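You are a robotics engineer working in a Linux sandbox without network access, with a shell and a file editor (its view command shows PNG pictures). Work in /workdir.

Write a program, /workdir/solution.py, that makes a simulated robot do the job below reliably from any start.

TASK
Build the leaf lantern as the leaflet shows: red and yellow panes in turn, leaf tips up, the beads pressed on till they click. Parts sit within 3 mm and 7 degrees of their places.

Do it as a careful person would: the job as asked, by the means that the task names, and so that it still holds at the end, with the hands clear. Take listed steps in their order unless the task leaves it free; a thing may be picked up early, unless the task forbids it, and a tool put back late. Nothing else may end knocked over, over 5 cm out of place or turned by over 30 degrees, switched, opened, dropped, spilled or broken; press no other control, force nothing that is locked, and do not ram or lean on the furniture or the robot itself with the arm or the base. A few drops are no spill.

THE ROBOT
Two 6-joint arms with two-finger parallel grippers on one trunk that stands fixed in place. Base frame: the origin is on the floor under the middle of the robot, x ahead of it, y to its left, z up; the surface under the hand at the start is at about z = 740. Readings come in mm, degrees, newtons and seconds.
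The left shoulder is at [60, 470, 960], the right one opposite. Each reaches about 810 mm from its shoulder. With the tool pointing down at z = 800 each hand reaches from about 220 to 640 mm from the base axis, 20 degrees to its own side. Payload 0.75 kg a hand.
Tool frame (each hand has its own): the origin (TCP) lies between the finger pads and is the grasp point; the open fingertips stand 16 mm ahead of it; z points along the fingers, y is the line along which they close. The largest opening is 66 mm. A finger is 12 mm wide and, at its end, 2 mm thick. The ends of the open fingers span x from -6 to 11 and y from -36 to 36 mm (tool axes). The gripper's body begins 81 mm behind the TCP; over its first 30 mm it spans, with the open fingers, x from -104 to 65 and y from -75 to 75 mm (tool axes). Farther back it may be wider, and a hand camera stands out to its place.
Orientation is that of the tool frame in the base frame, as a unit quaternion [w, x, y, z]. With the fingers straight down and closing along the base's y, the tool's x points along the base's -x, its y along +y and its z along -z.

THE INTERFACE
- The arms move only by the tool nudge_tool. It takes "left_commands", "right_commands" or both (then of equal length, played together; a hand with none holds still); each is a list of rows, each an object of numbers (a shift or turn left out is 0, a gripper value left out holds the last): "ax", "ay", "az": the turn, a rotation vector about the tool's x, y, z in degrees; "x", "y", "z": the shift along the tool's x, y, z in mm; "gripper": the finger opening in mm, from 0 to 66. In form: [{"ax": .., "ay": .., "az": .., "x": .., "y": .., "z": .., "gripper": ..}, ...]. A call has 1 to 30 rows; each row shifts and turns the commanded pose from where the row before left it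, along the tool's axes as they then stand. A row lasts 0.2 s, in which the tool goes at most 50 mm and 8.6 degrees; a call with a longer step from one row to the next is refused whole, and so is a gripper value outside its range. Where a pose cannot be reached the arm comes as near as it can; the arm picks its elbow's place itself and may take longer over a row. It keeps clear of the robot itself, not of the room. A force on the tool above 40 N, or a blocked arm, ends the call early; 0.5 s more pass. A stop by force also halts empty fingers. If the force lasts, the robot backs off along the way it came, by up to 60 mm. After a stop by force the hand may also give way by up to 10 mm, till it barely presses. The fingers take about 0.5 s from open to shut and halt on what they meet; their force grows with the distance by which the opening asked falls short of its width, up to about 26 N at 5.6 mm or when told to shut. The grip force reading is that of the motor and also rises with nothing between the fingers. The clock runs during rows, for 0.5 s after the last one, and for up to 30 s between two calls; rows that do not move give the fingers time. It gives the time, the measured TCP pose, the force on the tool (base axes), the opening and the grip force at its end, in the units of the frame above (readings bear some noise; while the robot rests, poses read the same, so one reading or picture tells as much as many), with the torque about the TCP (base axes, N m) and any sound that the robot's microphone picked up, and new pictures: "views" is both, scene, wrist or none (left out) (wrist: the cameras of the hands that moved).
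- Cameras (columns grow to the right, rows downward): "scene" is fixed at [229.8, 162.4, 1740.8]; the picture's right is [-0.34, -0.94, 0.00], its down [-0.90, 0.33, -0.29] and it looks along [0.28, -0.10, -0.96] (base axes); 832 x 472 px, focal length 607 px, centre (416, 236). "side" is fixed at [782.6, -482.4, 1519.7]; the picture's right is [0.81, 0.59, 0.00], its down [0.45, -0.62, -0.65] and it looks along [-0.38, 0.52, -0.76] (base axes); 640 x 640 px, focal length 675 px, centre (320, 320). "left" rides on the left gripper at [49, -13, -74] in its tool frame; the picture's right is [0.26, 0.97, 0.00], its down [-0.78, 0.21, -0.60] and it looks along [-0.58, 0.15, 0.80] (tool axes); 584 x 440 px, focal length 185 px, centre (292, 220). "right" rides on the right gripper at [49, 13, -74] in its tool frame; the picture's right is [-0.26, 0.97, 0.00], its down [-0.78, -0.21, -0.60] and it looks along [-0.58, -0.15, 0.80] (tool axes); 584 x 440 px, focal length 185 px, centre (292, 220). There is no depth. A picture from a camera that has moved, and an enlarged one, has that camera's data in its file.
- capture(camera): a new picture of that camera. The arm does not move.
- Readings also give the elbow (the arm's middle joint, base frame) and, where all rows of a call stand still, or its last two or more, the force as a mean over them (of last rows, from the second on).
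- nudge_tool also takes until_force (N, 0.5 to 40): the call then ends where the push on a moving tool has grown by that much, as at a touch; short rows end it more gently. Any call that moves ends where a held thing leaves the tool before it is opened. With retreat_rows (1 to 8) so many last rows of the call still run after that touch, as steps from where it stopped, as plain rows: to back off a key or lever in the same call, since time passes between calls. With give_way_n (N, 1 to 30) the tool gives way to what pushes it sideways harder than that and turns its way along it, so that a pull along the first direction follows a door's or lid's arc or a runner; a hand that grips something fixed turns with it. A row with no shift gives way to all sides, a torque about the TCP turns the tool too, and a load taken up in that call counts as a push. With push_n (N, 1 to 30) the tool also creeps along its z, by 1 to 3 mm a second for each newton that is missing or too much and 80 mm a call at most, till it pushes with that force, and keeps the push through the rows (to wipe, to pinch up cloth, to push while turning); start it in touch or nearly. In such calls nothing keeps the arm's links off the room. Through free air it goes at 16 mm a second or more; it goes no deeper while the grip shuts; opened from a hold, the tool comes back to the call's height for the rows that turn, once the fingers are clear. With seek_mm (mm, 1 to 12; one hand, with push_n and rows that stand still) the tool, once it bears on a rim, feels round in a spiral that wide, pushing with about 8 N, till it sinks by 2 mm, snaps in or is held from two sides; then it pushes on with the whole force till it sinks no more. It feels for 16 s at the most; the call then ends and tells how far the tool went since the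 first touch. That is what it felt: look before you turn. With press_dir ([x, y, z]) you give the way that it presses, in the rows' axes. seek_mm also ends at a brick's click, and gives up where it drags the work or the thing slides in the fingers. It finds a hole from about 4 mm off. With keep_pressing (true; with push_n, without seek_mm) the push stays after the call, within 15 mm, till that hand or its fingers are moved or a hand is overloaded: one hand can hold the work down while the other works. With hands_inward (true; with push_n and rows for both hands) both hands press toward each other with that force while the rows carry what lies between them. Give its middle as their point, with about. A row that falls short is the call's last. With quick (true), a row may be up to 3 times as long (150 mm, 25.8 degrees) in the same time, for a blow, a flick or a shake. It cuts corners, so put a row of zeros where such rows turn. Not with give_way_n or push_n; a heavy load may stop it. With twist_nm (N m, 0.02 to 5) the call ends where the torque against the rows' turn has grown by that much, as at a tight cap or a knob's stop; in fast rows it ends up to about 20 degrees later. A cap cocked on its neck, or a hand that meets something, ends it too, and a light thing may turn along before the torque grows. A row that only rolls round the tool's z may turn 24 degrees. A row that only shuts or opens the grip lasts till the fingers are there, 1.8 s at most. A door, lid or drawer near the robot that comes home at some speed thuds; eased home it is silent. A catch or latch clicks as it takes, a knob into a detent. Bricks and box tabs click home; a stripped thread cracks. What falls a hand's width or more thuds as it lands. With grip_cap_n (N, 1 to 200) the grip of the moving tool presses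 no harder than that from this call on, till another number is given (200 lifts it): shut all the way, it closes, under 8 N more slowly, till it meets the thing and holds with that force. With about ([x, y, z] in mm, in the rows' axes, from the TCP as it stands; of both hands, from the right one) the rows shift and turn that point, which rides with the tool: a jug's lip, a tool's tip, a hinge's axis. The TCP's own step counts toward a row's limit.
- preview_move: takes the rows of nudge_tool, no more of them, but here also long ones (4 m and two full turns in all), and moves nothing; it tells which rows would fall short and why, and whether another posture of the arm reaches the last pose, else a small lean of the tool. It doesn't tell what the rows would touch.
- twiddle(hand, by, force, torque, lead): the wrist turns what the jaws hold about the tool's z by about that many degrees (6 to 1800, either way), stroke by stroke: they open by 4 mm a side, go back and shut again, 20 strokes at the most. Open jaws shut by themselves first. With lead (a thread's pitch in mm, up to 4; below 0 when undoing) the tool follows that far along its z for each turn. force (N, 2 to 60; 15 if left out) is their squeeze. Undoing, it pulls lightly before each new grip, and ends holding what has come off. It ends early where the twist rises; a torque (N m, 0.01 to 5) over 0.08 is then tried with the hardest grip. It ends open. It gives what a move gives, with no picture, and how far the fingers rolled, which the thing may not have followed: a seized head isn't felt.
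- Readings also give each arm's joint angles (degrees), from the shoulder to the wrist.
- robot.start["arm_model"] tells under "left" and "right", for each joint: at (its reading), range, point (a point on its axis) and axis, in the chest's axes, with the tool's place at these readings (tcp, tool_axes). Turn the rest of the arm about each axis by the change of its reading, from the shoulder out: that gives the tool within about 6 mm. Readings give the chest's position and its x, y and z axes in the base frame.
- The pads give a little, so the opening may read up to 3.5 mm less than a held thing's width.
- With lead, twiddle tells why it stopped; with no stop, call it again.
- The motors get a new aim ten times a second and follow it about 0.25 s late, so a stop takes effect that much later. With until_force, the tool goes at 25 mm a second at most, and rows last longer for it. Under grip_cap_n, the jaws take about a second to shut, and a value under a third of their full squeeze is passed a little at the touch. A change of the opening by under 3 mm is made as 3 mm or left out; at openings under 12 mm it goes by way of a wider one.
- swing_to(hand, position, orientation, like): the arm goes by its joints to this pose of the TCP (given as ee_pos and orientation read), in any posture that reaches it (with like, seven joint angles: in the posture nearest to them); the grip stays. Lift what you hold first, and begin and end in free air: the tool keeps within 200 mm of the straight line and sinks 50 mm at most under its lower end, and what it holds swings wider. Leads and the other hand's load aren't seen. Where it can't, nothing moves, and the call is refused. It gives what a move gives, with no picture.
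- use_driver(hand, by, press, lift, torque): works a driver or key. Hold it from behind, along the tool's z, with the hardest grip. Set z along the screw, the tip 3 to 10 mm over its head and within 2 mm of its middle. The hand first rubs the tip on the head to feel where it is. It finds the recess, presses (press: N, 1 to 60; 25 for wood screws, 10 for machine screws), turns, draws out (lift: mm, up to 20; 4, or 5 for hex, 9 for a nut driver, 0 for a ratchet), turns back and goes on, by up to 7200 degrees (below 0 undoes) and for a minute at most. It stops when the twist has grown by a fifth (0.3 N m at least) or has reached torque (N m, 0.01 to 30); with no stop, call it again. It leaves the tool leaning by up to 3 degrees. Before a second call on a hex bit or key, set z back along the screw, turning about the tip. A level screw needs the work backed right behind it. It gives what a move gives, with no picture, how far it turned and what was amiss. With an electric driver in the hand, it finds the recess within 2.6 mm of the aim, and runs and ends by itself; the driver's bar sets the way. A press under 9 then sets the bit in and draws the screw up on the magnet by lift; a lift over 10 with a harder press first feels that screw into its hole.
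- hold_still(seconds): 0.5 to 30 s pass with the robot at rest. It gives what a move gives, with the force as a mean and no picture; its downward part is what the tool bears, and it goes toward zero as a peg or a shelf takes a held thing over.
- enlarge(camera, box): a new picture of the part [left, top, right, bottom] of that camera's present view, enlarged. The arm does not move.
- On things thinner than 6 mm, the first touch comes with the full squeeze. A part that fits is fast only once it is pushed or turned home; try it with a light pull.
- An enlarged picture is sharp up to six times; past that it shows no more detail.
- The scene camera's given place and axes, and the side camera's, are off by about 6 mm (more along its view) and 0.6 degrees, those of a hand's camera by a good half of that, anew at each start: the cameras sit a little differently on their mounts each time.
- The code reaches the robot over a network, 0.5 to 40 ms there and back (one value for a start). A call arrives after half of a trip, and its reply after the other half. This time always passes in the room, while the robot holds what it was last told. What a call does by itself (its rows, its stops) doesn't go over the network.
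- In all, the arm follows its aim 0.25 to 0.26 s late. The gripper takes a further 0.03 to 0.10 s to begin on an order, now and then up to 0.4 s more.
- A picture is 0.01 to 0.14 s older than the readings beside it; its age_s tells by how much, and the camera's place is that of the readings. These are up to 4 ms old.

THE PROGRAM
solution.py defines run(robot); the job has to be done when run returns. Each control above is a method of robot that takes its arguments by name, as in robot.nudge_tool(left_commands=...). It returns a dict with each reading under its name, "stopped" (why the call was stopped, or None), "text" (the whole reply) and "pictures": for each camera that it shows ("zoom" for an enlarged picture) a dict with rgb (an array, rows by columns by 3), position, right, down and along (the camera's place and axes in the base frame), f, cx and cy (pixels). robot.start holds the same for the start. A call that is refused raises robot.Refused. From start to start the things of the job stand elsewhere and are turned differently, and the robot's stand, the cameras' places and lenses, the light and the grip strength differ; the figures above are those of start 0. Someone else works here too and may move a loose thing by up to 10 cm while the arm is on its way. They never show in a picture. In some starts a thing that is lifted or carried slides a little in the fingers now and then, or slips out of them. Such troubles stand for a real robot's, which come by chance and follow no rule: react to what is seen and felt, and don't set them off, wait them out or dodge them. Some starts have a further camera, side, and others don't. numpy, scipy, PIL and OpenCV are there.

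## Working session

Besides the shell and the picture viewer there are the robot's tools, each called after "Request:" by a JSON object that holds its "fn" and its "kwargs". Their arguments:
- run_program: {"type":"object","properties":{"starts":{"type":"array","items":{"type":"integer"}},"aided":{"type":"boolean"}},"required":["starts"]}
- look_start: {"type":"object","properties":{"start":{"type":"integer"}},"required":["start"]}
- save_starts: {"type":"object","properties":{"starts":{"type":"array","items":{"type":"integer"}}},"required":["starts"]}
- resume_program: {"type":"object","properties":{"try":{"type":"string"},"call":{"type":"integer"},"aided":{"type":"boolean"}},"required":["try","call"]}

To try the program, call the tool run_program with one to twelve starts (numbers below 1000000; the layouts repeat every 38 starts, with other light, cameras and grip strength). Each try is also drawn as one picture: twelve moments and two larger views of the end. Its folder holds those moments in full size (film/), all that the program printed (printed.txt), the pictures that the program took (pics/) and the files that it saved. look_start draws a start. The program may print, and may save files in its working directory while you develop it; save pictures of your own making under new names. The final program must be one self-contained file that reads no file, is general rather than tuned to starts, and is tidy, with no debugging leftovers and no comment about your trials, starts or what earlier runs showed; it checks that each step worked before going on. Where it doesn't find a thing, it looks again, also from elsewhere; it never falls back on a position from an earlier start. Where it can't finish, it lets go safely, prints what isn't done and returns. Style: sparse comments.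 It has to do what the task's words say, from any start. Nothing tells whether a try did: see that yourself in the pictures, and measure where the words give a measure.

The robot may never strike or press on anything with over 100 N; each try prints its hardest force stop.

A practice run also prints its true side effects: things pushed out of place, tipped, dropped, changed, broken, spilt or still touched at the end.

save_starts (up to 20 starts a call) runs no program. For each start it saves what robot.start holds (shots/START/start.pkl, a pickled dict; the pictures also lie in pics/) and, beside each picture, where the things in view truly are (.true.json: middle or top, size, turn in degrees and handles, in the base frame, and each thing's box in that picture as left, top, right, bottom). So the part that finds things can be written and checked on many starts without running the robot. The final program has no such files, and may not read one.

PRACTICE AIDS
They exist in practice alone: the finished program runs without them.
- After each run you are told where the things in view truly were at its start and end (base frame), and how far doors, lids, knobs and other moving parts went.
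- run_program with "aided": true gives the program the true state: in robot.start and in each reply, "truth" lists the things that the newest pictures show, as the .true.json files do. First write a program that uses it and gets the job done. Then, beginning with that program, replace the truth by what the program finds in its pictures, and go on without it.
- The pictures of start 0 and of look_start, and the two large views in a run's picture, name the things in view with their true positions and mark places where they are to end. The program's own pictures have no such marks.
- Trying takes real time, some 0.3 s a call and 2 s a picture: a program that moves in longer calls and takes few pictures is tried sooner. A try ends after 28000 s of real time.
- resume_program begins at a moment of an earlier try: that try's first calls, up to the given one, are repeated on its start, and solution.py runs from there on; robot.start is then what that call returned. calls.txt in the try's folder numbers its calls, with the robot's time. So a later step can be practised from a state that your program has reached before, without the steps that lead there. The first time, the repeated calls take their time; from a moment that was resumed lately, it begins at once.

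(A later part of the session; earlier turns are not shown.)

```bash
cd /workdir; grep -hE -A9 '^post . from.* 1\.  \].*take' runs/02[345]*/log.txt | grep -E '^post|grip|hold' | cut -c1-140 | paste - - - 2>/dev/null | head -5; for d in runs/02[345]*; do grep -E '^post . from' $d/log.txt | awk -v d=$d '{print d, $0}' | cut -c1-130; done | grep -v ' 1\.  \]' | awk '{print}' | head -120
```

```text
post 5 from [560.26 380.25   1.  ] 0.9 [('take', 'l', ((0, 0, 85), 30, 15), 0), ('fit', 'l', ((0, 0, 85), 30, 15), 0)]	  grip left 15.4 0.63 [ 0.76  0.19  0.44 -0.08  0.09  0.12]	  hold post [-0.16 -0.26 -0.13 -0.13 -0.36 -0.16] 0.6 0.59 177 2
post 5 from [559.81 381.26  19.98] 0.8 [('fit', 'l', ((0, 0, 85), 30, 15), 1)]	post 0 from [560.29 325.25   1.  ] 0.7 [('take', 'l', ((0, 0, 85), 30, 15), 0), ('fit', 'l', ((0, 0, 85), 30, 15), 0)]	  grip left 15.4 0.48 [ 0.28  0.17  0.43  0.01 -0.06  0.21]
  hold post [-0.14 -0.27 -0.31 -0.06 -0.56  0.07] 0.6 0.59 174 2	post 0 from [560.78 324.51  21.58] 0.5 [('fit', 'l', ((0, 0, 85), 30, 15), 1)]	post 4 from [560.32 270.21   1.  ] 0.7 [('take', 'l', ((0, 0, 85), 90, 15), 0), ('fit', 'l', ((0, 0, 85), 90, 15), 0)]
  grip left 15.4 0.7 [ 0.17 -0.43  0.68  0.01 -0.06  0.01]	  hold post [-0.16 -0.51  0.1   0.03  0.72 -0.21] 0.62 0.62 195 2	post 4 from [560.51 269.21  19.46] 0.4 [('fit', 'l', ((0, 0, 85), 90, 15), 1)]
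post 1 from [480.25 380.38   1.  ] 0.1 [('take', 'l', ((0, 0, 85), 30, 0), 0), ('fit', 'l', ((0, 0, 85), 30, 0), 0)]	  grip left 15.4 0.49 [ 0.48  0.49 -0.07 -0.12  0.14 -0.05]	  hold post [-0.3  -0.23 -0.06 -0.31  0.21 -0.29] 0.56 0.55 163 2
runs/023_start42 post 5 from [559.81 381.26  19.98] 0.8 [('fit', 'l', ((0, 0, 85), 30, 15), 1)]
runs/023_start42 post 0 from [560.78 324.51  21.58] 0.5 [('fit', 'l', ((0, 0, 85), 30, 15), 1)]
runs/023_start42 post 4 from [560.51 269.21  19.46] 0.4 [('fit', 'l', ((0, 0, 85), 90, 15), 1)]
runs/023_start42 post 1 from [481.39 379.54  22.88] 0.1 [('fit', 'l', ((0, 0, 85), 30, 0), 1)]
runs/023_start42 post 2 from [480.94 269.69  21.53] 0.1 [('fit', 'l', ((0, 0, 85), 90, 0), 1)]
runs/023_start42 post 3 from [481.14 324.83  22.38] 0.1 [('fit', 'l', ((0, 0, 85), 30, 0), 1)]
runs/023_start45 post 5 from [560.15 380.87  20.1 ] 0.5 [('fit', 'l', ((0, 0, 85), 30, 15), 1)]
runs/023_start45 post 0 from [561.74 325.61  21.16] 0.5 [('fit', 'l', ((0, 0, 85), 30, 15), 1)]
runs/023_start45 post 4 from [560.93 269.8   22.22] 0.5 [('fit', 'l', ((0, 0, 85), 90, 15), 1)]
runs/023_start45 post 1 from [480.33 380.9   22.08] 0.1 [('fit', 'l', ((0, 0, 85), 30, 0), 1)]
runs/023_start45 post 2 from [479.52 270.68  22.21] 0.1 [('fit', 'l', ((0, 0, 85), 90, 0), 1)]
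runs/023_start45 post 3 from [481.48 325.61  21.86] 0.1 [('fit', 'l', ((0, 0, 85), 30, 0), 1)]
runs/023_start47 post 5 from [510.82 275.62  22.7 ] 0.5 [('fit', 'l', ((0, 0, 85), 30, 15), 1)]
runs/023_start47 post 0 from [431.6  219.83  21.85] 0.5 [('fit', 'l', ((0, 0, 85), 90, 0), 1)]
runs/023_start47 post 4 from [510.76 219.81  21.09] 0.3 [('fit', 'l', ((0, 0, 85), 90, 15), 1)]
runs/023_start47 post 1 from [511.05 329.56  21.98] 0.1 [('fit', 'l', ((0, 0, 85), 30, 0), 1)]
runs/023_start47 post 3 from [430.46 329.7   24.24] 0.1 [('fit', 'l', ((0, 0, 85), 30, 0), 1)]
runs/023_start47 post 2 from [429.66 275.23  21.3 ] 0.1 [('fit', 'l', ((0, 0, 85), 90, 0), 1)]
runs/023_start54 post 5 from [529.93 330.78  19.45] 1.4 [('fit', 'l', ((0, 0, 85), 30, 42), 1)]
runs/023_start54 post 0 from [610.81 330.38  20.89] 0.9 [('fit', 'l', ((0, 0, 85), 90, 30), 1)]
runs/023_start54 post 4 from [611.46 276.35  21.65] 1.0 [('fit', 'l', ((0, 0, 85), 90, 30), 1)]
runs/023_start54 post 3 from [531.01 274.87  21.29] 0.5 [('fit', 'l', ((0, 0, 85), 30, 15), 1)]
runs/023_start54 post 1 from [531.23 219.79  20.86] 0.4 [('fit', 'l', ((0, 0, 85), 30, 15), 1)]
runs/023_start54 post 2 from [610.78 222.66  20.38] 0.4 [('fit', 'l', ((0, 0, 85), 90, 15), 1)]
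runs/024_start38 post 5 from [609.54 380.59  17.52] 1.0 [('fit', 'l', ((0, 0, 85), 30, 30), 1)]
runs/024_start38 post 4 from [609.64 325.93  19.98] 0.9 [('fit', 'l', ((0, 0, 85), 90, 30), 1)]
runs/024_start38 post 0 from [609.96 269.87  18.94] 0.7 [('fit', 'l', ((0, 0, 85), 90, 15), 1)]
runs/024_start38 post 3 from [530.6  380.31  20.46] 0.4 [('fit', 'l', ((0, 0, 85), 30, 0), 1)]
runs/024_start38 post 1 from [532.16 324.68  20.59] 0.2 [('fit', 'l', ((0, 0, 85), 30, 0), 1)]
runs/024_start38 post 2 from [532.42 269.38  23.87] 0.1 [('fit', 'l', ((0, 0, 85), 90, 0), 1)]
runs/024_start46 post 0 from [610.65 280.61  22.61] 1.5 [('fit', 'l', ((0, 0, 85), 90, 42), 1)]
runs/024_start46 post 5 from [529.78 170.3   23.77] 8.5 [('offer', 'l', ((0, 0, 32), 30, 62), 1), ('take', 'r', ((0, 0, 85), 90, 4
runs/024_start46 post 5 from [406.06  14.04 224.22] 1.6 [('fit', 'r', ((0, 0, 85), 90, 42), 1)]
runs/024_start46 post 1 from [532.25 279.33  23.15] 1.0 [('fit', 'l', ((0, 0, 85), 30, 15), 1)]
runs/024_start46 post 1 from [256.04 449.26 181.26] 1.1 [('fit', 'l', ((0, 0, 85), 30, 15), 1)]
runs/024_start46 post 4 from [611.75 225.3   26.61] 1.6 [('fit', 'l', ((0, 0, 85), 90, 42), 1)]
runs/024_start46 post 2 from [532.78 224.51  24.13] 0.5 [('fit', 'l', ((0, 0, 85), 90, 15), 1)]
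runs/024_start46 post 3 from [611.91 170.13  23.16] 1.9 [('fit', 'l', ((0, 0, 85), 90, 42), 1)]
runs/024_start49 post 5 from [561.27 380.99  20.2 ] 0.8 [('fit', 'l', ((0, 0, 85), 30, 15), 1)]
runs/024_start49 post 0 from [561.43 324.9   20.69] 0.5 [('fit', 'l', ((0, 0, 85), 30, 15), 1)]
runs/024_start49 post 4 from [560.5  270.03  22.03] 0.5 [('fit', 'l', ((0, 0, 85), 90, 15), 1)]
runs/024_start49 post 1 from [480.48 380.67  20.37] 0.2 [('fit', 'l', ((0, 0, 85), 30, 0), 1)]
runs/024_start49 post 2 from [481.43 269.66  21.78] 0.1 [('fit', 'l', ((0, 0, 85), 90, 0), 1)]
runs/024_start49 post 3 from [481.57 324.82  21.72] 0.1 [('fit', 'l', ((0, 0, 85), 30, 0), 1)]
runs/024_start53 post 5 from [560.07 481.08  21.77] 0.6 [('fit', 'l', ((0, 0, 85), 30, 15), 1)]
runs/024_start53 post 0 from [481.04 481.28  22.13] 0.2 [('fit', 'l', ((0, 0, 85), 30, 0), 1)]
runs/024_start53 post 4 from [479.38 423.95  22.68] 0.3 [('fit', 'l', ((0, 0, 85), 30, 0), 1)]
runs/024_start53 post 2 from [561.08 425.01  22.34] 0.2 [('fit', 'l', ((0, 0, 85), 30, 0), 1)]
runs/024_start53 post 3 from [478.81 370.12  21.74] 0.1 [('fit', 'l', ((0, 0, 85), 30, 0), 1)]
runs/024_start53 post 1 from [560.61 370.01  21.49] 0.3 [('fit', 'l', ((0, 0, 85), 30, 0), 1)]
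runs/024_start83 post 5 from [561.61 379.67  21.55] 0.6 [('fit', 'l', ((0, 0, 85), 30, 15), 1)]
runs/024_start83 post 0 from [561.52 324.34  21.52] 0.5 [('fit', 'l', ((0, 0, 85), 30, 15), 1)]
runs/024_start83 post 4 from [560.71 269.96  21.79] 0.4 [('fit', 'l', ((0, 0, 85), 90, 15), 1)]
runs/024_start83 post 1 from [481.46 380.48  21.06] 0.1 [('fit', 'l', ((0, 0, 85), 30, 0), 1)]
runs/024_start83 post 2 from [480.   270.48  20.81] 0.1 [('fit', 'l', ((0, 0, 85), 90, 0), 1)]
runs/024_start83 post 3 from [480.21 325.35  21.58] 0.1 [('fit', 'l', ((0, 0, 85), 30, 0), 1)]
runs/024_start85 post 5 from [510.75 329.75  19.71] 0.6 [('fit', 'l', ((0, 0, 85), 30, 15), 1)]
runs/024_start85 post 0 from [430.31 220.31  20.95] 0.5 [('fit', 'l', ((0, 0, 85), 90, 0), 1)]
runs/024_start85 post 4 from [509.24 220.45  20.67] 0.4 [('fit', 'l', ((0, 0, 85), 90, 15), 1)]
runs/024_start85 post 1 from [431.41 329.99  21.33] 0.1 [('fit', 'l', ((0, 0, 85), 30, 0), 1)]
runs/024_start85 post 3 from [511.83 274.43  21.88] 0.1 [('fit', 'l', ((0, 0, 85), 30, 0), 1)]
runs/024_start85 post 2 from [431.13 275.01  22.53] 0.1 [('fit', 'l', ((0, 0, 85), 90, 0), 1)]
runs/025_start38 post 5 from [531.11 380.28  19.63] 1.1 [('fit', 'l', ((0, 0, 85), 30, 30), 1)]
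runs/025_start38 post 4 from [610.43 379.89  19.67] 0.9 [('fit', 'l', ((0, 0, 85), 90, 30), 1)]
runs/025_start38 post 0 from [610.69 269.66  21.51] 1.0 [('fit', 'l', ((0, 0, 85), 90, 15), 1)]
runs/025_start38 post 3 from [610.2  324.83  19.35] 0.4 [('fit', 'l', ((0, 0, 85), 30, 15), 1)]
runs/025_start38 post 1 from [530.05 325.13  21.14] 0.3 [('fit', 'l', ((0, 0, 85), 30, 0), 1)]
runs/025_start38 post 2 from [530.45 270.12  21.54] 0.1 [('fit', 'l', ((0, 0, 85), 90, 0), 1)]
runs/025_start40 post 5 from [560.43 430.23   2.71] 0.3 [('fit', 'l', ((0, 0, 85), 30, 15), 1)]
runs/025_start40 post 5 from [542.1  434.2   32.58] 2.3 [('fit', 'l', ((0, 0, 85), 30, 15), 1)]
runs/025_start40 post 5 from [259.03 448.32 181.36] 14.5 [('offer', 'l', ((0, 0, 85), 30, 15), 1), ('take', 'r', ((0, 0, 32), 30, 
runs/025_start40 post 5 from [411.45 -40.03 173.71] 16.6 [('offer', 'l', ((0, 0, 85), 30, 15), 1), ('take', 'r', ((0, 0, 32), 30, 
runs/025_start40 post 5 from [410.64 -39.36 172.1 ] 22.6 [('offer', 'l', ((0, 0, 85), 30, 15), 1), ('take', 'r', ((0, 0, 32), 30, 
runs/025_start40 post 5 from [446.84  -4.06 172.88] 32.6 [('offer', 'l', ((0, 0, 85), 30, 15), 1), ('take', 'r', ((0, 0, 32), 30, 
runs/025_start40 post 5 from [468.74 103.2    1.01] 2.6 [('take', 'r', ((0, 0, 60), 90, 30), 0), ('fit', 'r', ((0, 0, 60), 90, 30)
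runs/025_start40 post 5 from [470.41 113.13   1.04] 2.6 [('take', 'r', ((0, 0, 85), 90, 42), 0), ('fit', 'r', ((0, 0, 85), 90, 42)
runs/025_start40 post 5 from [480.8  121.33   1.12] 3.0 [('take', 'r', ((0, 0, 60), 90, 42), 0), ('fit', 'r', ((0, 0, 60), 90, 42)
runs/025_start40 post 5 from [479.6  120.99  18.55] 1.9 [('fit', 'r', ((0, 0, 60), 90, 42), 1)]
runs/025_start40 post 1 from [560.71 175.72  19.23] 1.1 [('fit', 'l', ((0, 0, 85), 90, 30), 1)]
runs/025_start40 post 0 from [480.04 174.94   5.08] 18.6 [('offer', 'l', ((0, 0, 85), 90, 30), 2), ('take', 'r', ((0, 0, 32), 90, 
runs/025_start40 post 0 from [403.07 -33.77 175.07] 13.0 [('offer', 'r', ((0, 0, 32), 90, -90), 2), ('take', 'l', ((0, 0, 85), 90,
runs/025_start40 post 0 from [356.37   0.07 244.19] 15.0 [('offer', 'r', ((0, 0, 32), 90, -90), 2), ('take', 'l', ((0, 0, 85), 90,
runs/025_start40 post 0 from [357.5    1.65 244.71] 21.0 [('offer', 'r', ((0, 0, 32), 90, -90), 2), ('take', 'l', ((0, 0, 85), 90,
runs/025_start40 post 0 from [357.84   1.49 244.01] 31.0 [('offer', 'r', ((0, 0, 32), 90, -90), 2), ('take', 'l', ((0, 0, 85), 90,
runs/025_start40 post 0 from [480.25 228.69  22.14] 13.4 [('offer', 'l', ((0, 0, 32), 90, 62), 2), ('take', 'r', ((0, 0, 85), 30, 
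runs/025_start40 post 0 from [387.15  23.4  224.1 ] 6.6 [('fit', 'r', ((0, 0, 85), 30, 30), 2)]
runs/025_start43 post 0 from [561.32 279.57  21.66] 0.8 [('fit', 'l', ((0, 0, 85), 90, 30), 1)]
runs/025_start43 post 5 from [473.4  172.91   4.7 ] 9.6 [('offer', 'l', ((0, 0, 32), 30, 62), 1), ('take', 'r', ((0, 0, 85), 90, 5
runs/025_start43 post 5 from [456.7  184.13   7.04] 11.6 [('offer', 'l', ((0, 0, 32), 30, 62), 1), ('take', 'r', ((0, 0, 85), 90, 
runs/025_start43 post 5 from [442.04 192.15   8.96] 17.6 [('offer', 'l', ((0, 0, 32), 30, 62), 1), ('take', 'r', ((0, 0, 85), 90, 
runs/025_start43 post 5 from [419.52 201.82  20.56] 27.6 [('offer', 'l', ((0, 0, 32), 30, 62), 1), ('take', 'r', ((0, 0, 85), 90, 
runs/025_start43 post 5 from [479.67 282.41   1.03] 31.8 [('take', 'l', ((0, 0, 32), 30, 62), 0), ('offer', 'l', ((0, 0, 32), 30, 
runs/025_start43 post 5 from [431.75 279.62  25.64] 8.3 [('offer', 'l', ((0, 0, 32), 90, 62), 1), ('take', 'r', ((0, 0, 85), 30, 3
runs/025_start43 post 5 from [401.66  29.74 227.6 ] 1.3 [('fit', 'r', ((0, 0, 85), 30, 30), 1)]
runs/025_start43 post 5 from [ 239.93 -454.58  191.62] 0.9 [('fit', 'r', ((0, 0, 85), 30, 30), 1)]
runs/025_start43 post 4 from [472.05 280.18   1.04] 1.6 [('take', 'l', ((0, 0, 85), 90, 30), 0), ('fit', 'l', ((0, 0, 85), 90, 30)
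runs/025_start43 post 4 from [511.48 169.14  20.86] 0.7 [('fit', 'l', ((0, 0, 85), 90, 30), 1)]
runs/025_start43 post 3 from [510.26 225.32  20.7 ] 0.3 [('fit', 'l', ((0, 0, 85), 30, 15), 1)]
runs/025_start46 post 0 from [610.28 280.65  22.67] 1.5 [('fit', 'l', ((0, 0, 85), 90, 42), 1)]
runs/025_start46 post 5 from [530.88 169.24  22.22] 8.5 [('offer', 'l', ((0, 0, 32), 30, 62), 1), ('take', 'r', ((0, 0, 85), 90, 4
runs/025_start46 post 5 from [401.73  14.3  223.13] 1.8 [('fit', 'r', ((0, 0, 85), 90, 42), 1)]
runs/025_start46 post 1 from [609.78 169.91  21.23] 0.9 [('fit', 'l', ((0, 0, 85), 30, 30), 1)]
runs/025_start46 post 2 from [531.68 224.25  20.92] 0.6 [('fit', 'l', ((0, 0, 85), 90, 15), 1)]
runs/025_start46 post 4 from [529.61 268.44  20.43] 7.8 [('offer', 'l', ((0, 0, 32), 90, 62), 1), ('take', 'r', ((0, 0, 85), 30, 3
runs/025_start46 post 4 from [317.21  23.13 219.59] 1.0 [('fit', 'r', ((0, 0, 85), 30, 30), 1)]
runs/025_start46 post 3 from [611.57 214.86  21.16] 1.9 [('fit', 'l', ((0, 0, 85), 90, 42), 1)]
runs/025_start48 post 5 from [559.58 430.    19.3 ] 0.4 [('fit', 'l', ((0, 0, 85), 30, 15), 1)]
runs/025_start48 post 4 from [560.8  319.93  20.67] 0.4 [('fit', 'l', ((0, 0, 85), 90, 15), 1)]
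runs/025_start48 post 0 from [481.13 429.93  21.47] 0.2 [('fit', 'l', ((0, 0, 85), 30, 0), 1)]
runs/025_start48 post 1 from [560.49 375.27  19.5 ] 0.3 [('fit', 'l', ((0, 0, 85), 30, 0), 1)]
runs/025_start48 post 2 from [480.87 375.98  21.65] 0.3 [('fit', 'l', ((0, 0, 85), 30, 0), 1)]
runs/025_start48 post 3 from [481.53 319.86  22.18] 0.2 [('fit', 'l', ((0, 0, 85), 30, 0), 1)]
runs/025_start49 post 5 from [560.66 380.85  18.53] 1.0 [('fit', 'l', ((0, 0, 85), 30, 15), 1)]
runs/025_start49 post 0 from [561.23 325.28  19.55] 0.5 [('fit', 'l', ((0, 0, 85), 30, 15), 1)]
runs/025_start49 post 4 from [560.41 270.2   20.99] 0.4 [('fit', 'l', ((0, 0, 85), 90, 15), 1)]
runs/025_start49 post 1 from [480.66 380.61  21.37] 0.2 [('fit', 'l', ((0, 0, 85), 30, 0), 1)]
runs/025_start49 post 2 from [481.14 269.82  20.82] 0.1 [('fit', 'l', ((0, 0, 85), 90, 0), 1)]
runs/025_start49 post 3 from [481.54 324.99  20.54] 0.1 [('fit', 'l', ((0, 0, 85), 30, 0), 1)]
runs/025_start51 post 0 from [430.32 170.18  21.58] 0.6 [('fit', 'l', ((0, 0, 85), 90, 15), 1)]
runs/025_start51 post 5 from [430.32 224.26  20.58] 2.3 [('fit', 'l', ((0, 0, 85), 90, 42), 1)]
```

```bash
cd /workdir; grep -nE '^(pane|roof|bead|click) |TROUBLE|!!|Stopped|search|examine|SLID|press|over' runs/025_start49/log.txt | grep -v 'stops so far: .$' | sed -n '/roof/,$p' | cut -c1-170 | head -60; echo ======; grep -nE '^(pane|roof|bead|click) |TROUBLE|!!|Stopped|search|examine|SLID' runs/025_start53/log.txt | cut -c1-250 | tail -22
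```

```text
482:roof 0 from [325.21 273.35   0.  ] 0.8 [('take', 'l', ((0, 0, 26.5), 30, 0), 0), ('fit', 'l', ((0, 0, 26.5), 30, 0), 0)]
490:roof 0 from [324.47 273.36  15.66] 0.8 [('fit', 'l', ((0, 0, 26.5), 30, 0), 1)]
501:  hover [ 0.36 -0.25 19.14 -0.06 -0.07  0.62] 0.97
515:bead 5 from [325.2  -59.75  -0.  ] 2.0 [('take', 'l', ((0, 0, 7.9), 0, 15), 0), ('fit', 'l', ((0, 0, 7.9), 0, 15), 0)]
516:  examine [325.33 -59.69   7.9 ] 0 0.66 0.49
518:bead 5 from [325.33 -59.69   0.  ] 2.0 [('take', 'l', ((0, 0, 7.9), 0, 15), 0), ('fit', 'l', ((0, 0, 7.9), 0, 15), 0)]
526:bead 5 from [325.71 -62.02  15.62] 1.5 [('fit', 'l', ((0, 0, 7.9), 0, 15), 1)]
537:  hover [ 0.07  0.52 11.57  0.27 -0.12  0.22] 1.17
546:click left ((0, 0, 15.8), 0, 30)
549:  over 0.89 [0.52 0.39 2.66]
550:  press 2 [-0.62  0.35  2.42] [-2.33  2.3   4.8 ] []
551:  press 5 [-0.99  0.68  1.89] [-4.2   4.04 10.23] []
552:  press 8 [-0.93  1.09  1.44] [-1.72  1.92 13.51] []
553:  press 11 [-2.18  1.87  1.31] [-3.14  2.69 16.36] []
554:  press 15 [-2.19  2.45  1.23] [-3.16  2.54 18.75] []
555:  press 20 [-2.18  2.44  1.04] [-4.32  3.5  22.65] []
556:  press 25 [-2.84  2.59  1.  ] [-4.11  3.85 27.46] []
569:click right ((0, 0, 15.8), 0, 42)
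572:  over 0.88 [ 0.31 -0.42  5.33]
573:  press 2 [-0.65 -0.05  2.27] [1.01 1.53 7.13] []
574:  press 5 [-0.75 -0.59  1.44] [ 1.59  2.25 10.96] []
575:  press 8 [-2.03 -1.36  1.43] [-1.86 -1.91 13.63] []
576:  press 11 [-1.55 -1.12  1.17] [-2.82 -2.99 15.74] []
577:  press 15 [-1.65 -1.41  1.16] [-4.73 -5.24 18.86] []
578:  press 20 [-1.85 -1.93  1.12] [-5.6  -6.04 22.6 ] []
579:  press 25 [-1.86 -2.38  0.94] [-3.72 -3.92 28.64] []
589:click right ((0, 0, 15.8), 0, 52)
592:  over 0.77 [-0.59 -0.17  4.37]
593:  press 2 [-0.09  0.19  4.01] [-0.84 -1.55  5.4 ] []
594:  press 5 [ 0.18 -0.78  3.52] [ 0.71  0.84 10.76] []
595:  press 8 [ -0.34  -6.82 -13.39] [-0.89 -3.67  9.  ] []
605:click right ((0, 0, 15.8), 0, 62)
608:  over 1.0 [-0.47  0.34  5.5 ]
609:  press 2 [-0.44  1.12  4.23] [-0.01  0.26  3.09] []
610:  press 5 [-0.69  1.17  3.31] [ 2.15  1.43 12.2 ] []
611:  press 8 [-1.56  1.15  3.51] [-1.22 -0.41 12.88] []
612:  press 11 [-3.9   1.43  2.55] [-3.5  -1.54 15.99] []
613:  press 15 [-3.96  2.43  1.16] [-2.91 -1.27 18.35] []
614:  press 20 [-2.92  2.08  1.24] [-6.55 -3.07 23.64] []
615:  !! None heard: snap
616:  press 25 [-2.58  1.96  0.97] [-6.16 -3.2  27.43] ['heard: snap']
620:bead 4 from [282.13 -93.67  -0.  ] 1.4 [('take', 'l', ((0, 0, 7.9), 0, 15), 0), ('fit', 'l', ((0, 0, 7.9), 0, 15), 0)]
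621:  examine [282.29 -93.59   7.9 ] 0 0.68 0.49
623:bead 4 from [282.29 -93.59   0.  ] 1.4 [('take', 'l', ((0, 0, 7.9), 0, 15), 0), ('fit', 'l', ((0, 0, 7.9), 0, 15), 0)]
631:bead 4 from [283.91 -94.44  13.92] 0.8 [('fit', 'l', ((0, 0, 7.9), 0, 15), 1)]
634:  TROUBLE the base is not where it was
637:  !! None heard: pop
645:  search base ['base']
654:  search base ['base']
663:  search base ['base']
672:  search base ['base']
681:  search base ['base']
691:  search base ['base']
700:  search base ['base']
709:  search base ['base']
718:  search base ['base']
728:  search base ['base']
737:  search base ['base']
746:  search base ['base']
755:  search base ['base']
======
340:pane 1 from [ 555.47 -117.32   18.24] 8.7 [('offer', 'r', ((0, -16, 40), 90, 62), 1), ('take', 'l', ((0, 0, 76), 90, 30), 0), ('fit', 'l', ((0, 0, 76), 90, 30), 0)]
350:pane 1 from [320.15 -20.54 198.7 ] 2.4 [('fit', 'l', ((0, 0, 76), 90, 30), 1)]
378:pane 2 from [ 450.09 -114.9     0.04] 12.7 [('take', 'r', ((0, -16, 40), 90, 62), 0), ('offer', 'r', ((0, -16, 40), 90, 62), 0), ('take', 'l', ((0, 0, 76), 90, 30), 0), ('fit', 'l', ((0, 0, 76), 90, 30), 0)]
383:  TROUBLE the pane is not where it was
391:  search pane ['pane']
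396:  search pane ['pane']
401:  search pane ['pane']
408:  search pane ['pane']
415:  search pane ['pane']
418:pane 2 from [449.84  55.32   0.03] 1.9 [('take', 'l', ((0, 0, 76), 90, 0), 0), ('fit', 'l', ((0, 0, 76), 90, 0), 0)]
426:pane 2 from [451.42  54.08  27.25] 0.2 [('fit', 'l', ((0, 0, 76), 90, 0), 1)]
454:pane 3 from [555.18 -29.6    0.03] 7.2 [('take', 'r', ((0, 0, 77), 0, 52), 0), ('fit', 'r', ((0, 0, 77), 0, 52), 0)]
462:pane 3 from [555.21 -29.52  20.  ] 6.0 [('fit', 'r', ((0, 0, 77), 0, 52), 1)]
489:  search pane ['pane']
493:  search pane ['pane']
498:  search pane ['pane']
503:  search pane ['pane']
508:  search pane ['pane']
512:  search pane ['pane']
517:  search pane ['pane']
522:  search pane ['pane']
525:Stopped: a pane was not found.
```

```bash
cd /workdir; cat src/f_bench.py src/e_sight.py src/h_moves.py; sed -n 305,314p src/i_job.py
```

```text
# ---------------------------------------------------------------- the bench

# A way for a thing to rest. Its cues are colours (None for a pane's own) at heights, each with a radius;
# good is the share of its outline that has to show.
Posture = collections.namedtuple("Posture", "pose cues yaws good", defaults=[0.42])
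ON_SIDE, OVER = turn(EY, -90), turn(EY, 180)
ALL_ROUND, SIXTH = range(0, 360, 30), range(0, 60, 15)
POSTURES = {
    BASE: [Posture(np.eye(4), [("wood", BASE_TOP, 35)], SIXTH)],
    POST: [Posture(shift(z=1), [("brown", z, 3) for z in (30, 55, 80, 100)], (0, 30))],
    ROOF: [Posture(np.eye(4), [("brown", 17, 6), ("brown", 29, 6), ("wood", ROOF_THICK, 25)], SIXTH)],
    LIGHT: [Posture(np.eye(4), [("white", 17, 9)], [0])],
    PANE: [Posture(np.eye(4), [(None, z, 3) for z in (40, 50, 75)], range(0, 180, 30))],
    BEAD: [Posture(np.eye(4), [("orange", 6, 4)], [0], 0.33)],
}


def nearest_views(views, point, most=6):
    views = [v for v in views if v.shows(v.project(point))]
    return sorted(views, key=lambda v: np.linalg.norm(v.T[:3, 3] - point) / v.f)[:most]


def groove_heading(views, post):
    """A standing post's heading, from the three notches in its top."""
    pts, total = post.T[:3, 3] + ring(6, POST_TOP, 72), np.zeros(72)
    for view in nearest_views(views, pts.mean(0), 8):
        px, eye = view.project(pts), view.T[:3, 3]
        shown = view.shows(px) & ~hidden(eye, pts, post.solids[2:], 0.7)
        if shown.mean() > 0.6:
            tone = tones(view.colours(px[None])[0])
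            odd = np.minimum(np.linalg.norm(tone - np.median(tone[shown], 0), axis=1), 0.6)
            total += shown * (odd - odd[shown].mean()) * (view.f / np.linalg.norm(eye - pts[0])) ** 2
    return np.angle(total @ np.exp(15j * RAD * np.arange(72))) / 3 / RAD - 60


def hollowness(views, bead, height, outward):
    """How much darker the middle of a bead's end is than its rim, by each view that faces it, and how squarely."""
    for view in views:
        pts = apply(bead.T, np.r_[ring(1.2, height, 12), ring(4.3, height, 12)])
        facing = outward * bead.T[:3, 2] @ unit(view.T[:3, 3] - pts.mean(0))
        if facing > 0.25 and view.shows(view.project(pts)).all():
            light = tones(view.colours(view.project(pts)[None])[0])[:, 2]
            yield np.median(light[12:]) - np.median(light[:12]), facing


class Bench:
    """What is known of the mat and the things on it."""

    def __init__(self, views, trunk):
        xs, ys = np.arange(150, 800, 3.0), np.arange(-700, 800, 3.0)
        labels, count = ndimage.label(ndimage.binary_opening(mosaic(views, "green", 0, xs, ys)[0] > 0.5))
        if not count:
            raise Trouble("the mat was not found")
        i, j = np.nonzero(labels == np.argmax(np.bincount(labels[labels > 0])))
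        self.low, self.high = np.array([xs[i.min()], ys[j.min()]]), np.array([xs[i.max()], ys[j.max()]])
        (x0, y0), (x1, y1) = self.low - 2, self.high + 2
        leaflet = np.r_[block((x1 + 10, x1 + 300), (y0, y1), (TABLE,)), block((x1 + 165, x1 + 300), (y0, y1), (270,))]
        self.fixed = trunk + [(Solid(pts), np.eye(4)) for pts in (
            block((x0, x1), (y0, y1), (-60, 0)), block((-400, 900), (-900, 900), (-200, TABLE)), leaflet,
            block((x0, x1 + 100), (y1 + 45, y1 + 700), (TABLE, 40)))]
        self.things = []

    def grounds(self, xy, unsure=0.0):
        """The levels on which a thing may stand there."""
        inside = min((xy[:2] - self.low).min(), (self.high - xy[:2]).min()) + 1
        return [z for z, possible in ((0.0, inside >= -unsure), (TABLE, inside < unsure)) if possible]

    def spread(self, shares):
        """Two points across the mat at each of these shares of its length."""
        return [np.r_[self.low + (self.high - self.low) * (u, v), 30] for v in shares for u in (0.25, 0.75)]

    def all(self, kind, colour=None):
        return [t for t in self.things if t.kind is kind and colour in (None, t.colour)]

    def solids(self, *but):
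        return [s for t in self.things if t not in but for s in t.solids]

    def refit(self, thing, views, shifts, turns, blockers=()):
        middle = shift(*thing.middle)
        found = fit([thing], views, self.solids(thing) + list(blockers), middle, doubt(shifts, turns))
        return found._replace(T=found.T @ inv(middle) @ thing.T)

    def pose_bead(self, bead, views):
        """Fit a bead that may stand either way up or lie; its hole tells its foot. Also how clear that is."""
        centred = shift(z=-BEAD_HIGH / 2)
        bead.T = self.refit(bead, views, (4, 4, 4), (0, 0, 0)).T
        middle = shift(*bead.middle)
        fits = []
        for R in [np.eye(4), OVER] + [turn(EZ, yaw) @ ON_SIDE for yaw in ALL_ROUND]:
            bead.T = middle @ R @ centred
            fits.append(self.refit(bead, views, (1, 1, 1), (9, 9, 9)))
        bead.T = max(fits, key=lambda f: f.share).T
        votes = [outward * facing * (0.35 - min(darker, 0.7)) for height, outward in ((0, -1), (BEAD_HIGH, 1))
                 for darker, facing in hollowness(views, bead, height, outward)]
        if sum(votes) < 0:
            bead.T = bead.T @ inv(centred) @ OVER @ centred
        found = self.refit(bead, views, (1, 1, 1), (6, 6, 6))
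        bead.T = found.T
        axis = found.T[:3, 2]
        steady = EZ * np.sign(axis[2]) if abs(axis[2]) > 0.98 else unit(axis * (1, 1, 0)) if abs(axis[2]) < 0.15 else axis
        middle = bead.middle
        level = min(self.grounds(middle, 8), key=lambda z: abs(z + BEAD_HIGH / 2 - middle[2]))
        if abs(level + BEAD_HIGH / 2 - middle[2]) < 2.5:
            middle[2] = level + BEAD_HIGH / 2
        bead.T = shift(*middle) @ frame(rot(np.cross(axis, steady)) @ found.T[:3, :3]) @ centred
        return found.share, abs(sum(votes))

    def find(self, views, kind, wanted, colour=None):
        """Things of a kind, not known yet, that the views show."""
        xs, ys = (np.arange(a - 80, b + 80, 2.0) for a, b in zip(self.low, self.high))
        region = np.outer((xs > self.low[0] - 50) & (xs < self.high[0] + 15), (ys > self.low[1] - 60) & (ys < self.high[1] + 45))
        found = []
        for posture in POSTURES[kind]:
            score = np.prod([ndimage.gaussian_filter(mosaic(views, name or colour, z, xs, ys, self.solids())[0], radius / 2)
                             for name, z, radius in posture.cues], 0) ** (1 / len(posture.cues))
            size = posture.cues[0][2]
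            score = (score - ndimage.gaussian_filter(score, size * 2)) * region
            for x, y, value in peaks(score, xs, ys, 10 + size, 0.12, 2 * wanted + 5):
                if len(found) == wanted:
                    break
                tries = [Thing(kind, upright((x, y, z), yaw) @ posture.pose, colour)
                         for yaw in posture.yaws for z in self.grounds(np.array([x, y]), 12)]
                near = nearest_views(views, tries[0].middle)
                spread, tilt = 2 + size / 3, 1.5 * (kind is PANE)
                best = max((self.refit(t, near, (spread, spread, 0), (tilt, tilt, 10 * (len(posture.yaws) > 1))) for t in tries),
                           key=lambda f: f.share)
                thing = Thing(kind, best.T, colour)
                if kind is POST and lean(thing.T) < 10:
                    thing.T = upright(thing.T[:3, 3], groove_heading(views, thing))
                    thing.T = self.refit(thing, near, (0.5, 0.5, 0), (0, 0, 7)).T
                P('   cand',kind.name,x,y,round(value,2),best.T[:3,3],round(heading(thing.T)),round(best.share,2),best.count)  # dev
                if best.share > posture.good and not any(np.linalg.norm(t.middle - thing.middle) < 13 for t in self.things):
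                    found.append(thing)
                    self.things.append(thing)
        return found

    def add_holders(self):
        """The racks and stands under the posts and panes."""
        posts = self.all(POST)
        for post in posts:
            to = min((p.middle - post.middle for p in posts if p is not post), key=np.linalg.norm, default=EY)
            self.things.append(Thing(RACK, upright(post.T[:3, 3], math.degrees(math.atan2(to[1], to[0])))))
        self.things += [Thing(STAND, pane.T) for pane in self.all(PANE)]


# ---------------------------------------------------------------- sight

Fit = collections.namedtuple("Fit", "T cov share count")
SCATTER = np.random.default_rng(0).normal(size=(1500, 6))


def doubt(shifts, turns, R=np.eye(3)):
    """The covariance of a pose from its spreads, in mm and degrees, along the axes R."""
    root = np.kron(np.eye(2), R[:3, :3]) * np.r_[shifts, np.array(turns) * RAD]
    return root @ root.T + np.diag([1e-4] * 3 + [1e-8] * 3)


def hidden(eye, pts, solids, grow):
    out = np.zeros(len(pts), bool)
    rays = unit(pts - eye)
    for solid, T in solids:
        to = apply(T, solid.middle) - eye
        near = np.nonzero((to @ to - (rays @ to) ** 2 < (solid.radius + 1) ** 2) & ~out)[0]
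        if len(near):
            out[near] = solid.hides(apply(inv(T), eye), apply(inv(T), pts[near]), grow)
    return out


def outline(view, things, blockers):
    """Points on the things' edges that the view shows: places, normals in the picture, and inner colours."""
    eye, parts = view.T[:3, 3], []
    for thing in things:
        kind, sight = thing.kind, unit(apply(inv(thing.T), eye) - thing.kind.at)
        facing = (kind.face * sight).sum(1)
        rows = (facing > 0) & ((kind.beyond * sight).sum(1) <= kind.gloss * (facing > kind.gloss))
        colour = np.where(facing > kind.gloss, kind.colour, "any")
        at = apply(thing.T, kind.at)
        rows = np.nonzero(rows & view.shows(view.project(at)))[0]
        others = blockers + [s for t in things if t is not thing for s in t.solids]
        rows = rows[~hidden(eye, at[rows], thing.solids, -0.3) & ~hidden(eye, at[rows], others, 0.8)]
        R = thing.T[:3, :3].T
        parts.append((at[rows], kind.along[rows] @ R, kind.inward[rows] @ R, colour[rows]))
    at, along, inward, colour = map(np.concatenate, zip(*parts))
    px = view.project(at)
    normal = unit((view.project(at + along * 0.1) - px) @ [[0, 1], [-1, 0]] + 1e-12)
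    normal *= np.where(((view.project(at + inward * 0.1) - px) * normal).sum(1) > 0, -1, 1)[:, None]
    return at, normal, colour


def crossings(view, px, normal, colour, reach):
    """Along each normal, the likeliest places where its colour ends, and how likely they are."""
    steps = np.arange(-reach - 3, reach + 4)
    rgb = view.colours(px[:, None] + steps[:, None] * normal[:, None])
    member = np.zeros(rgb.shape[:2])
    for name in set(colour):
        member[colour == name] = view.tint(name, rgb[colour == name])
    rgb = rgb.astype(np.float32)
    slope = np.linalg.norm(rgb[:, 2:] - rgb[:, :-2], axis=2)[:, 1:-1]
    before, here, after = slope[:, :-2], slope[:, 1:-1], slope[:, 2:]
    inner = np.maximum.reduce([member[:, :-6], member[:, 1:-5], member[:, 2:-4]])
    outer = np.minimum(member[:, 6:], member[:, 5:-1])
    contrast = here / (rgb[:, 3:-3].mean(2) + 30)
    worth = (here >= before) * (here > after) * soft(contrast, 0.04, 0.2) * inner * (1 - 0.7 * outer)
    place = steps[3:-3] + np.clip((after - before) / (4 * here - 2 * before - 2 * after + 1e-6), -1, 1)
    best = np.argsort(-worth * (1 - 0.4 * np.abs(steps[3:-3]) / reach), 1)[:, :4]
    return np.take_along_axis(place, best, 1), np.take_along_axis(worth, best, 1)


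def evidence(views, things, blockers, centre, search):
    """For each edge point: its shift by a change of pose, the crossings near it, and their noise, in pixels."""
    parts = []
    for view in views:
        at, normal, colour = outline(view, things, blockers)
        if len(at):
            p = view.local(at)
            grad = np.c_[normal, -(normal * p[:, :2]).sum(1) / p[:, 2]] * view.f / p[:, 2:] @ view.T[:3, :3].T
            J = np.c_[grad, np.cross(at - centre, grad)]
            noise = np.hypot(0.45, 0.18 * np.linalg.norm(grad, axis=1))
            reach = int(min(np.max(2.5 * np.sqrt(((J @ search) * J).sum(1)) + 3 * noise) + 2, 90))
            parts.append((J, *crossings(view, view.project(at), normal, colour, reach), noise))
    return [np.concatenate(p) for p in zip(*parts)]


def fit(things, views, blockers, F, prior, rounds=3):
    """Move the things as one with the frame F, to where their outlines lie on the pictures' edges."""
    T, search, hold = F, prior, np.linalg.inv(prior)
    for n in range(rounds):
        moved = [Thing(t.kind, T @ inv(F) @ t.T) for t in things]
        found = evidence(views, moved, blockers, T[:3, 3], search)
        if not found or len(found[0]) < 8:
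            return Fit(F, prior, 0.0, 0)
        J, place, worth, noise = found
        spread, gone = np.sqrt(((J @ search) * J).sum(1)), gap(F, T)
        step, rows, fineness = np.zeros(7), np.arange(len(J)), 0.3
        if np.median(spread / noise) > 3:
            some = rows[::1 + len(rows) // 160]
            for scale, fineness in ((1.2, 0.3), (0.35, 0.12)):
                trials = step[:6] + scale * SCATTER @ np.linalg.cholesky(search).T
                e = (place[some] - (trials @ J[some].T)[..., None]) / np.hypot(fineness * spread, 2 * noise)[some, None]
                score = (worth[some] / (1 + e * e)).max(2).mean(1)
                step[:6] = trials[np.argmax(score - 0.004 * (((trials + gone) @ hold) * (trials + gone)).sum(1))]
        # The seventh unknown is how much larger than life blur and glare make things look.
        A = np.c_[J, np.ones(len(J))]
        for share in np.array([1, 1, 0.6, 0.6, 0.3, 0.3, 0, 0, 0]) * fineness:
            width = np.hypot(share * spread, 2 * noise)
            e = place - (A @ step)[:, None]
            weight = worth / (1 + (e / width[:, None]) ** 2) ** 2
            e, weight = e[rows, weight.argmax(1)], weight.max(1)
            w = weight / width ** 2
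            H = (A.T * w) @ A + block_diag(hold, 4)
            step += np.linalg.solve(H, (A.T * w) @ e - np.r_[hold @ (gone + step[:6]), 4 * step[6]])
        T, cov = nudged(T, step[:6]), np.linalg.inv(H)[:6, :6]
        search = cov + prior * 0.03 / (n + 1) ** 2
    return Fit(T, cov, float(np.minimum(weight * 2, 1).mean()), len(J))


def mosaic(views, colour, z, xs, ys, known=()):
    """How much each place of a level has a colour, over the views that show it, and how well it is seen."""
    pts = np.stack([*np.meshgrid(xs, ys, indexing="ij"), np.full((len(xs), len(ys)), float(z))], -1)
    total, seen = np.zeros(pts.shape[:2]), np.zeros(pts.shape[:2])
    for view in views:
        px, covered = view.project(pts), np.zeros(view.size[::-1], np.uint8)
        for solid, T in known:
            corners = apply(T, solid.points)
            if view.local(corners)[:, 2].min() > 5:
                cv2.fillConvexPoly(covered, cv2.convexHull(view.project(corners).round().astype(np.int32)), 1)
        cell = np.clip(px, 0, view.size - 1).astype(int)
        free = view.shows(px) & (cv2.dilate(covered, np.ones((3, 3), np.uint8))[cell[..., 1], cell[..., 0]] == 0)
        weight = free * np.minimum(1, 220 / np.linalg.norm(pts - view.T[:3, 3], axis=-1)) ** 3
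        total += weight * view.tint(colour, view.colours(px))
        seen += weight
    return total / (seen + 0.05), seen


def peaks(score, xs, ys, apart, floor, most):
    score, found = score.copy(), []
    while score.max() > floor and len(found) < most:
        i, j = np.unravel_index(score.argmax(), score.shape)
        found.append((xs[i], ys[j], score[i, j]))
        score[np.hypot(*np.meshgrid(xs - xs[i], ys - ys[j], indexing="ij")) < apart] = 0
    return found


# ---------------------------------------------------------------- moving about

SIGHTS = [(0, 0), (0, 30), (0, 55), (25, 0), (20, 40), (35, 35)]


def room(arm, T, obstacles, opening, enough=ROOMY + 1):
    least = obstacles.room(arm.hand.cloud(opening), T, enough)
    return obstacles.room(arm.thing.kind.cloud, T @ arm.hold, least) if arm.thing else least


def inward(arm, T):
    return unit((apply(arm.cal.stand(), arm.chain.shoulder) - T[:3, 3]) * (1, 1, 0))


def way_out(arm, T, obstacles, opening, later):
    """A pose that a straight line from T reaches, with room all round also for the later opening."""
    def roomy(pose):
        return all(room(arm, pose, obstacles, width) >= ROOMY for width in {opening, later})

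    if roomy(T):
        return T
    start = room(arm, T, obstacles, opening)
    ways = [EZ, -T[:3, 2]] + [unit(EZ + k * inward(arm, T)) for k in (0.4, 1, 2.5)]
    for slack in (0, 3):
        for way in ways:
            for far in range(6, 220, 6):
                end = shift(*way * far) @ T
                if room(arm, end, obstacles, opening) < min(start, 4) - 0.5 - slack or arm.reachable(end, 9, 7) is None:
                    break
                if roomy(end):
                    return end
    raise Trouble("the %s hand has no free way" % arm.side)


def way_between(arm, A, B, obstacles, opening):
    """Joint angles from one roomy pose to another, over what lies between."""
    def aside(T, up, back):
        for pull in range(0, 240, 30):
            q = arm.reachable(shift(*up * EZ + pull * inward(arm, T)) @ T @ shift(z=-back))
            if q is not None:
                return [q]
        return []

    a, b = arm.reachable(A, 3, 2), arm.reachable(B, 3, 2)
    if a is not None and b is not None:
        for up, back in ((0, 0), (35, 0), (70, 0), (0, 70), (110, 0), (60, 90), (170, 0), (0, 150), (240, 0)):
            for first, last in ((0, 0),) if up + back == 0 else ((0, 1), (1, 0), (1, 1)):
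                stations = [a] + aside(A, up, back) * first + aside(B, up, back) * last + [b]
                checks = (q for p, r in zip(stations, stations[1:])
                          for q in np.linspace(p, r, 2 + int(np.abs(r - p) @ (40, 40, 25, 15, 18, 8))))
                if all(room(arm, arm.cal.tool(q), obstacles, opening) > ROOMY - 3 for q in checks):
                    return [q for p, r in zip(stations, stations[1:]) for q in arm.curved(p, r)]
    raise Trouble("the %s hand finds no way there" % arm.side)


def vantage(arms, obstacles, pts, distances, dislike):
    """An arm and a pose that show these points; dislike gives a cost for each direction from them to the eye."""
    found, point = [], pts.mean(0)
    for arm, yaw, (tilt, ahead), far in itertools.product(arms, range(0, 360, 20), SIGHTS, distances):
        T = pointing(point, yaw, tilt) @ shift(far * math.sin(ahead * RAD), 0, -far * math.cos(ahead * RAD))
        q = arm.reachable(T, 25, 20) if wrist_within(arm, T) else None
        if q is not None:
            eye = (T @ arm.cal.lens())[:3, 3]
            found.append((strain(q) + tilt / 60 + far / 80 + 0.5 * arm.parked + dislike(unit(eye - point)), arm, T, q, eye))
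    solids = [(solid, inv(back)) for solid, back in obstacles.solids if solid.distance(apply(back, [point]))[0] > 0]
    best = None
    for cost, arm, T, q, eye in sorted(found, key=lambda f: f[0]):
        if best is not None and cost > best[0]:
            break
        cost += 6 * hidden(eye, pts, solids, 0).mean()
        if best is None or cost < best[0]:
            if room(arm, T, obstacles, 66) >= ROOMY and obstacles.room(FOREARM.cloud, arm.forearm(q), 11) > 10:
                best = cost, arm, T
    return best and best[1:]


def unlike(sights, elevation=55):
    """A dislike of views like earlier ones, and of those much steeper or flatter than this."""
    def cost(sight):
        alike = max([soft(sight @ other, 0.4, 1) for other in sights], default=0)
        return 4 * alike + abs(math.degrees(math.asin(sight[2])) - elevation) / 25
    return cost
        self.settle(arm, raised(pose, 6) @ inv(arm.hold), tol=(3, 2, 1.5))
        self.line(arm, raised(pose, -0.7) @ inv(arm.hold), step=4, free=False)
        thing.T = shift(*thing.middle[:2] - apply(pose, thing.kind.middle)[:2]) @ pose
        thing.sure = thing.kind is not BEAD
        self.let_go(arm, grasp)

    def post_watcher(self, arm, pose):
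        """Bring the free hand to watch a fitting that the holding hand's camera can't judge."""
        tools = [raised(pose, h) @ inv(arm.hold) @ shift(z=-back) for h in (0, 45, 90) for back in (0, STAND_OFF)]
        busy = [s for T in tools if (q := arm.reachable(T, 3, 2)) is not None for s in arm.solids(q)]
```

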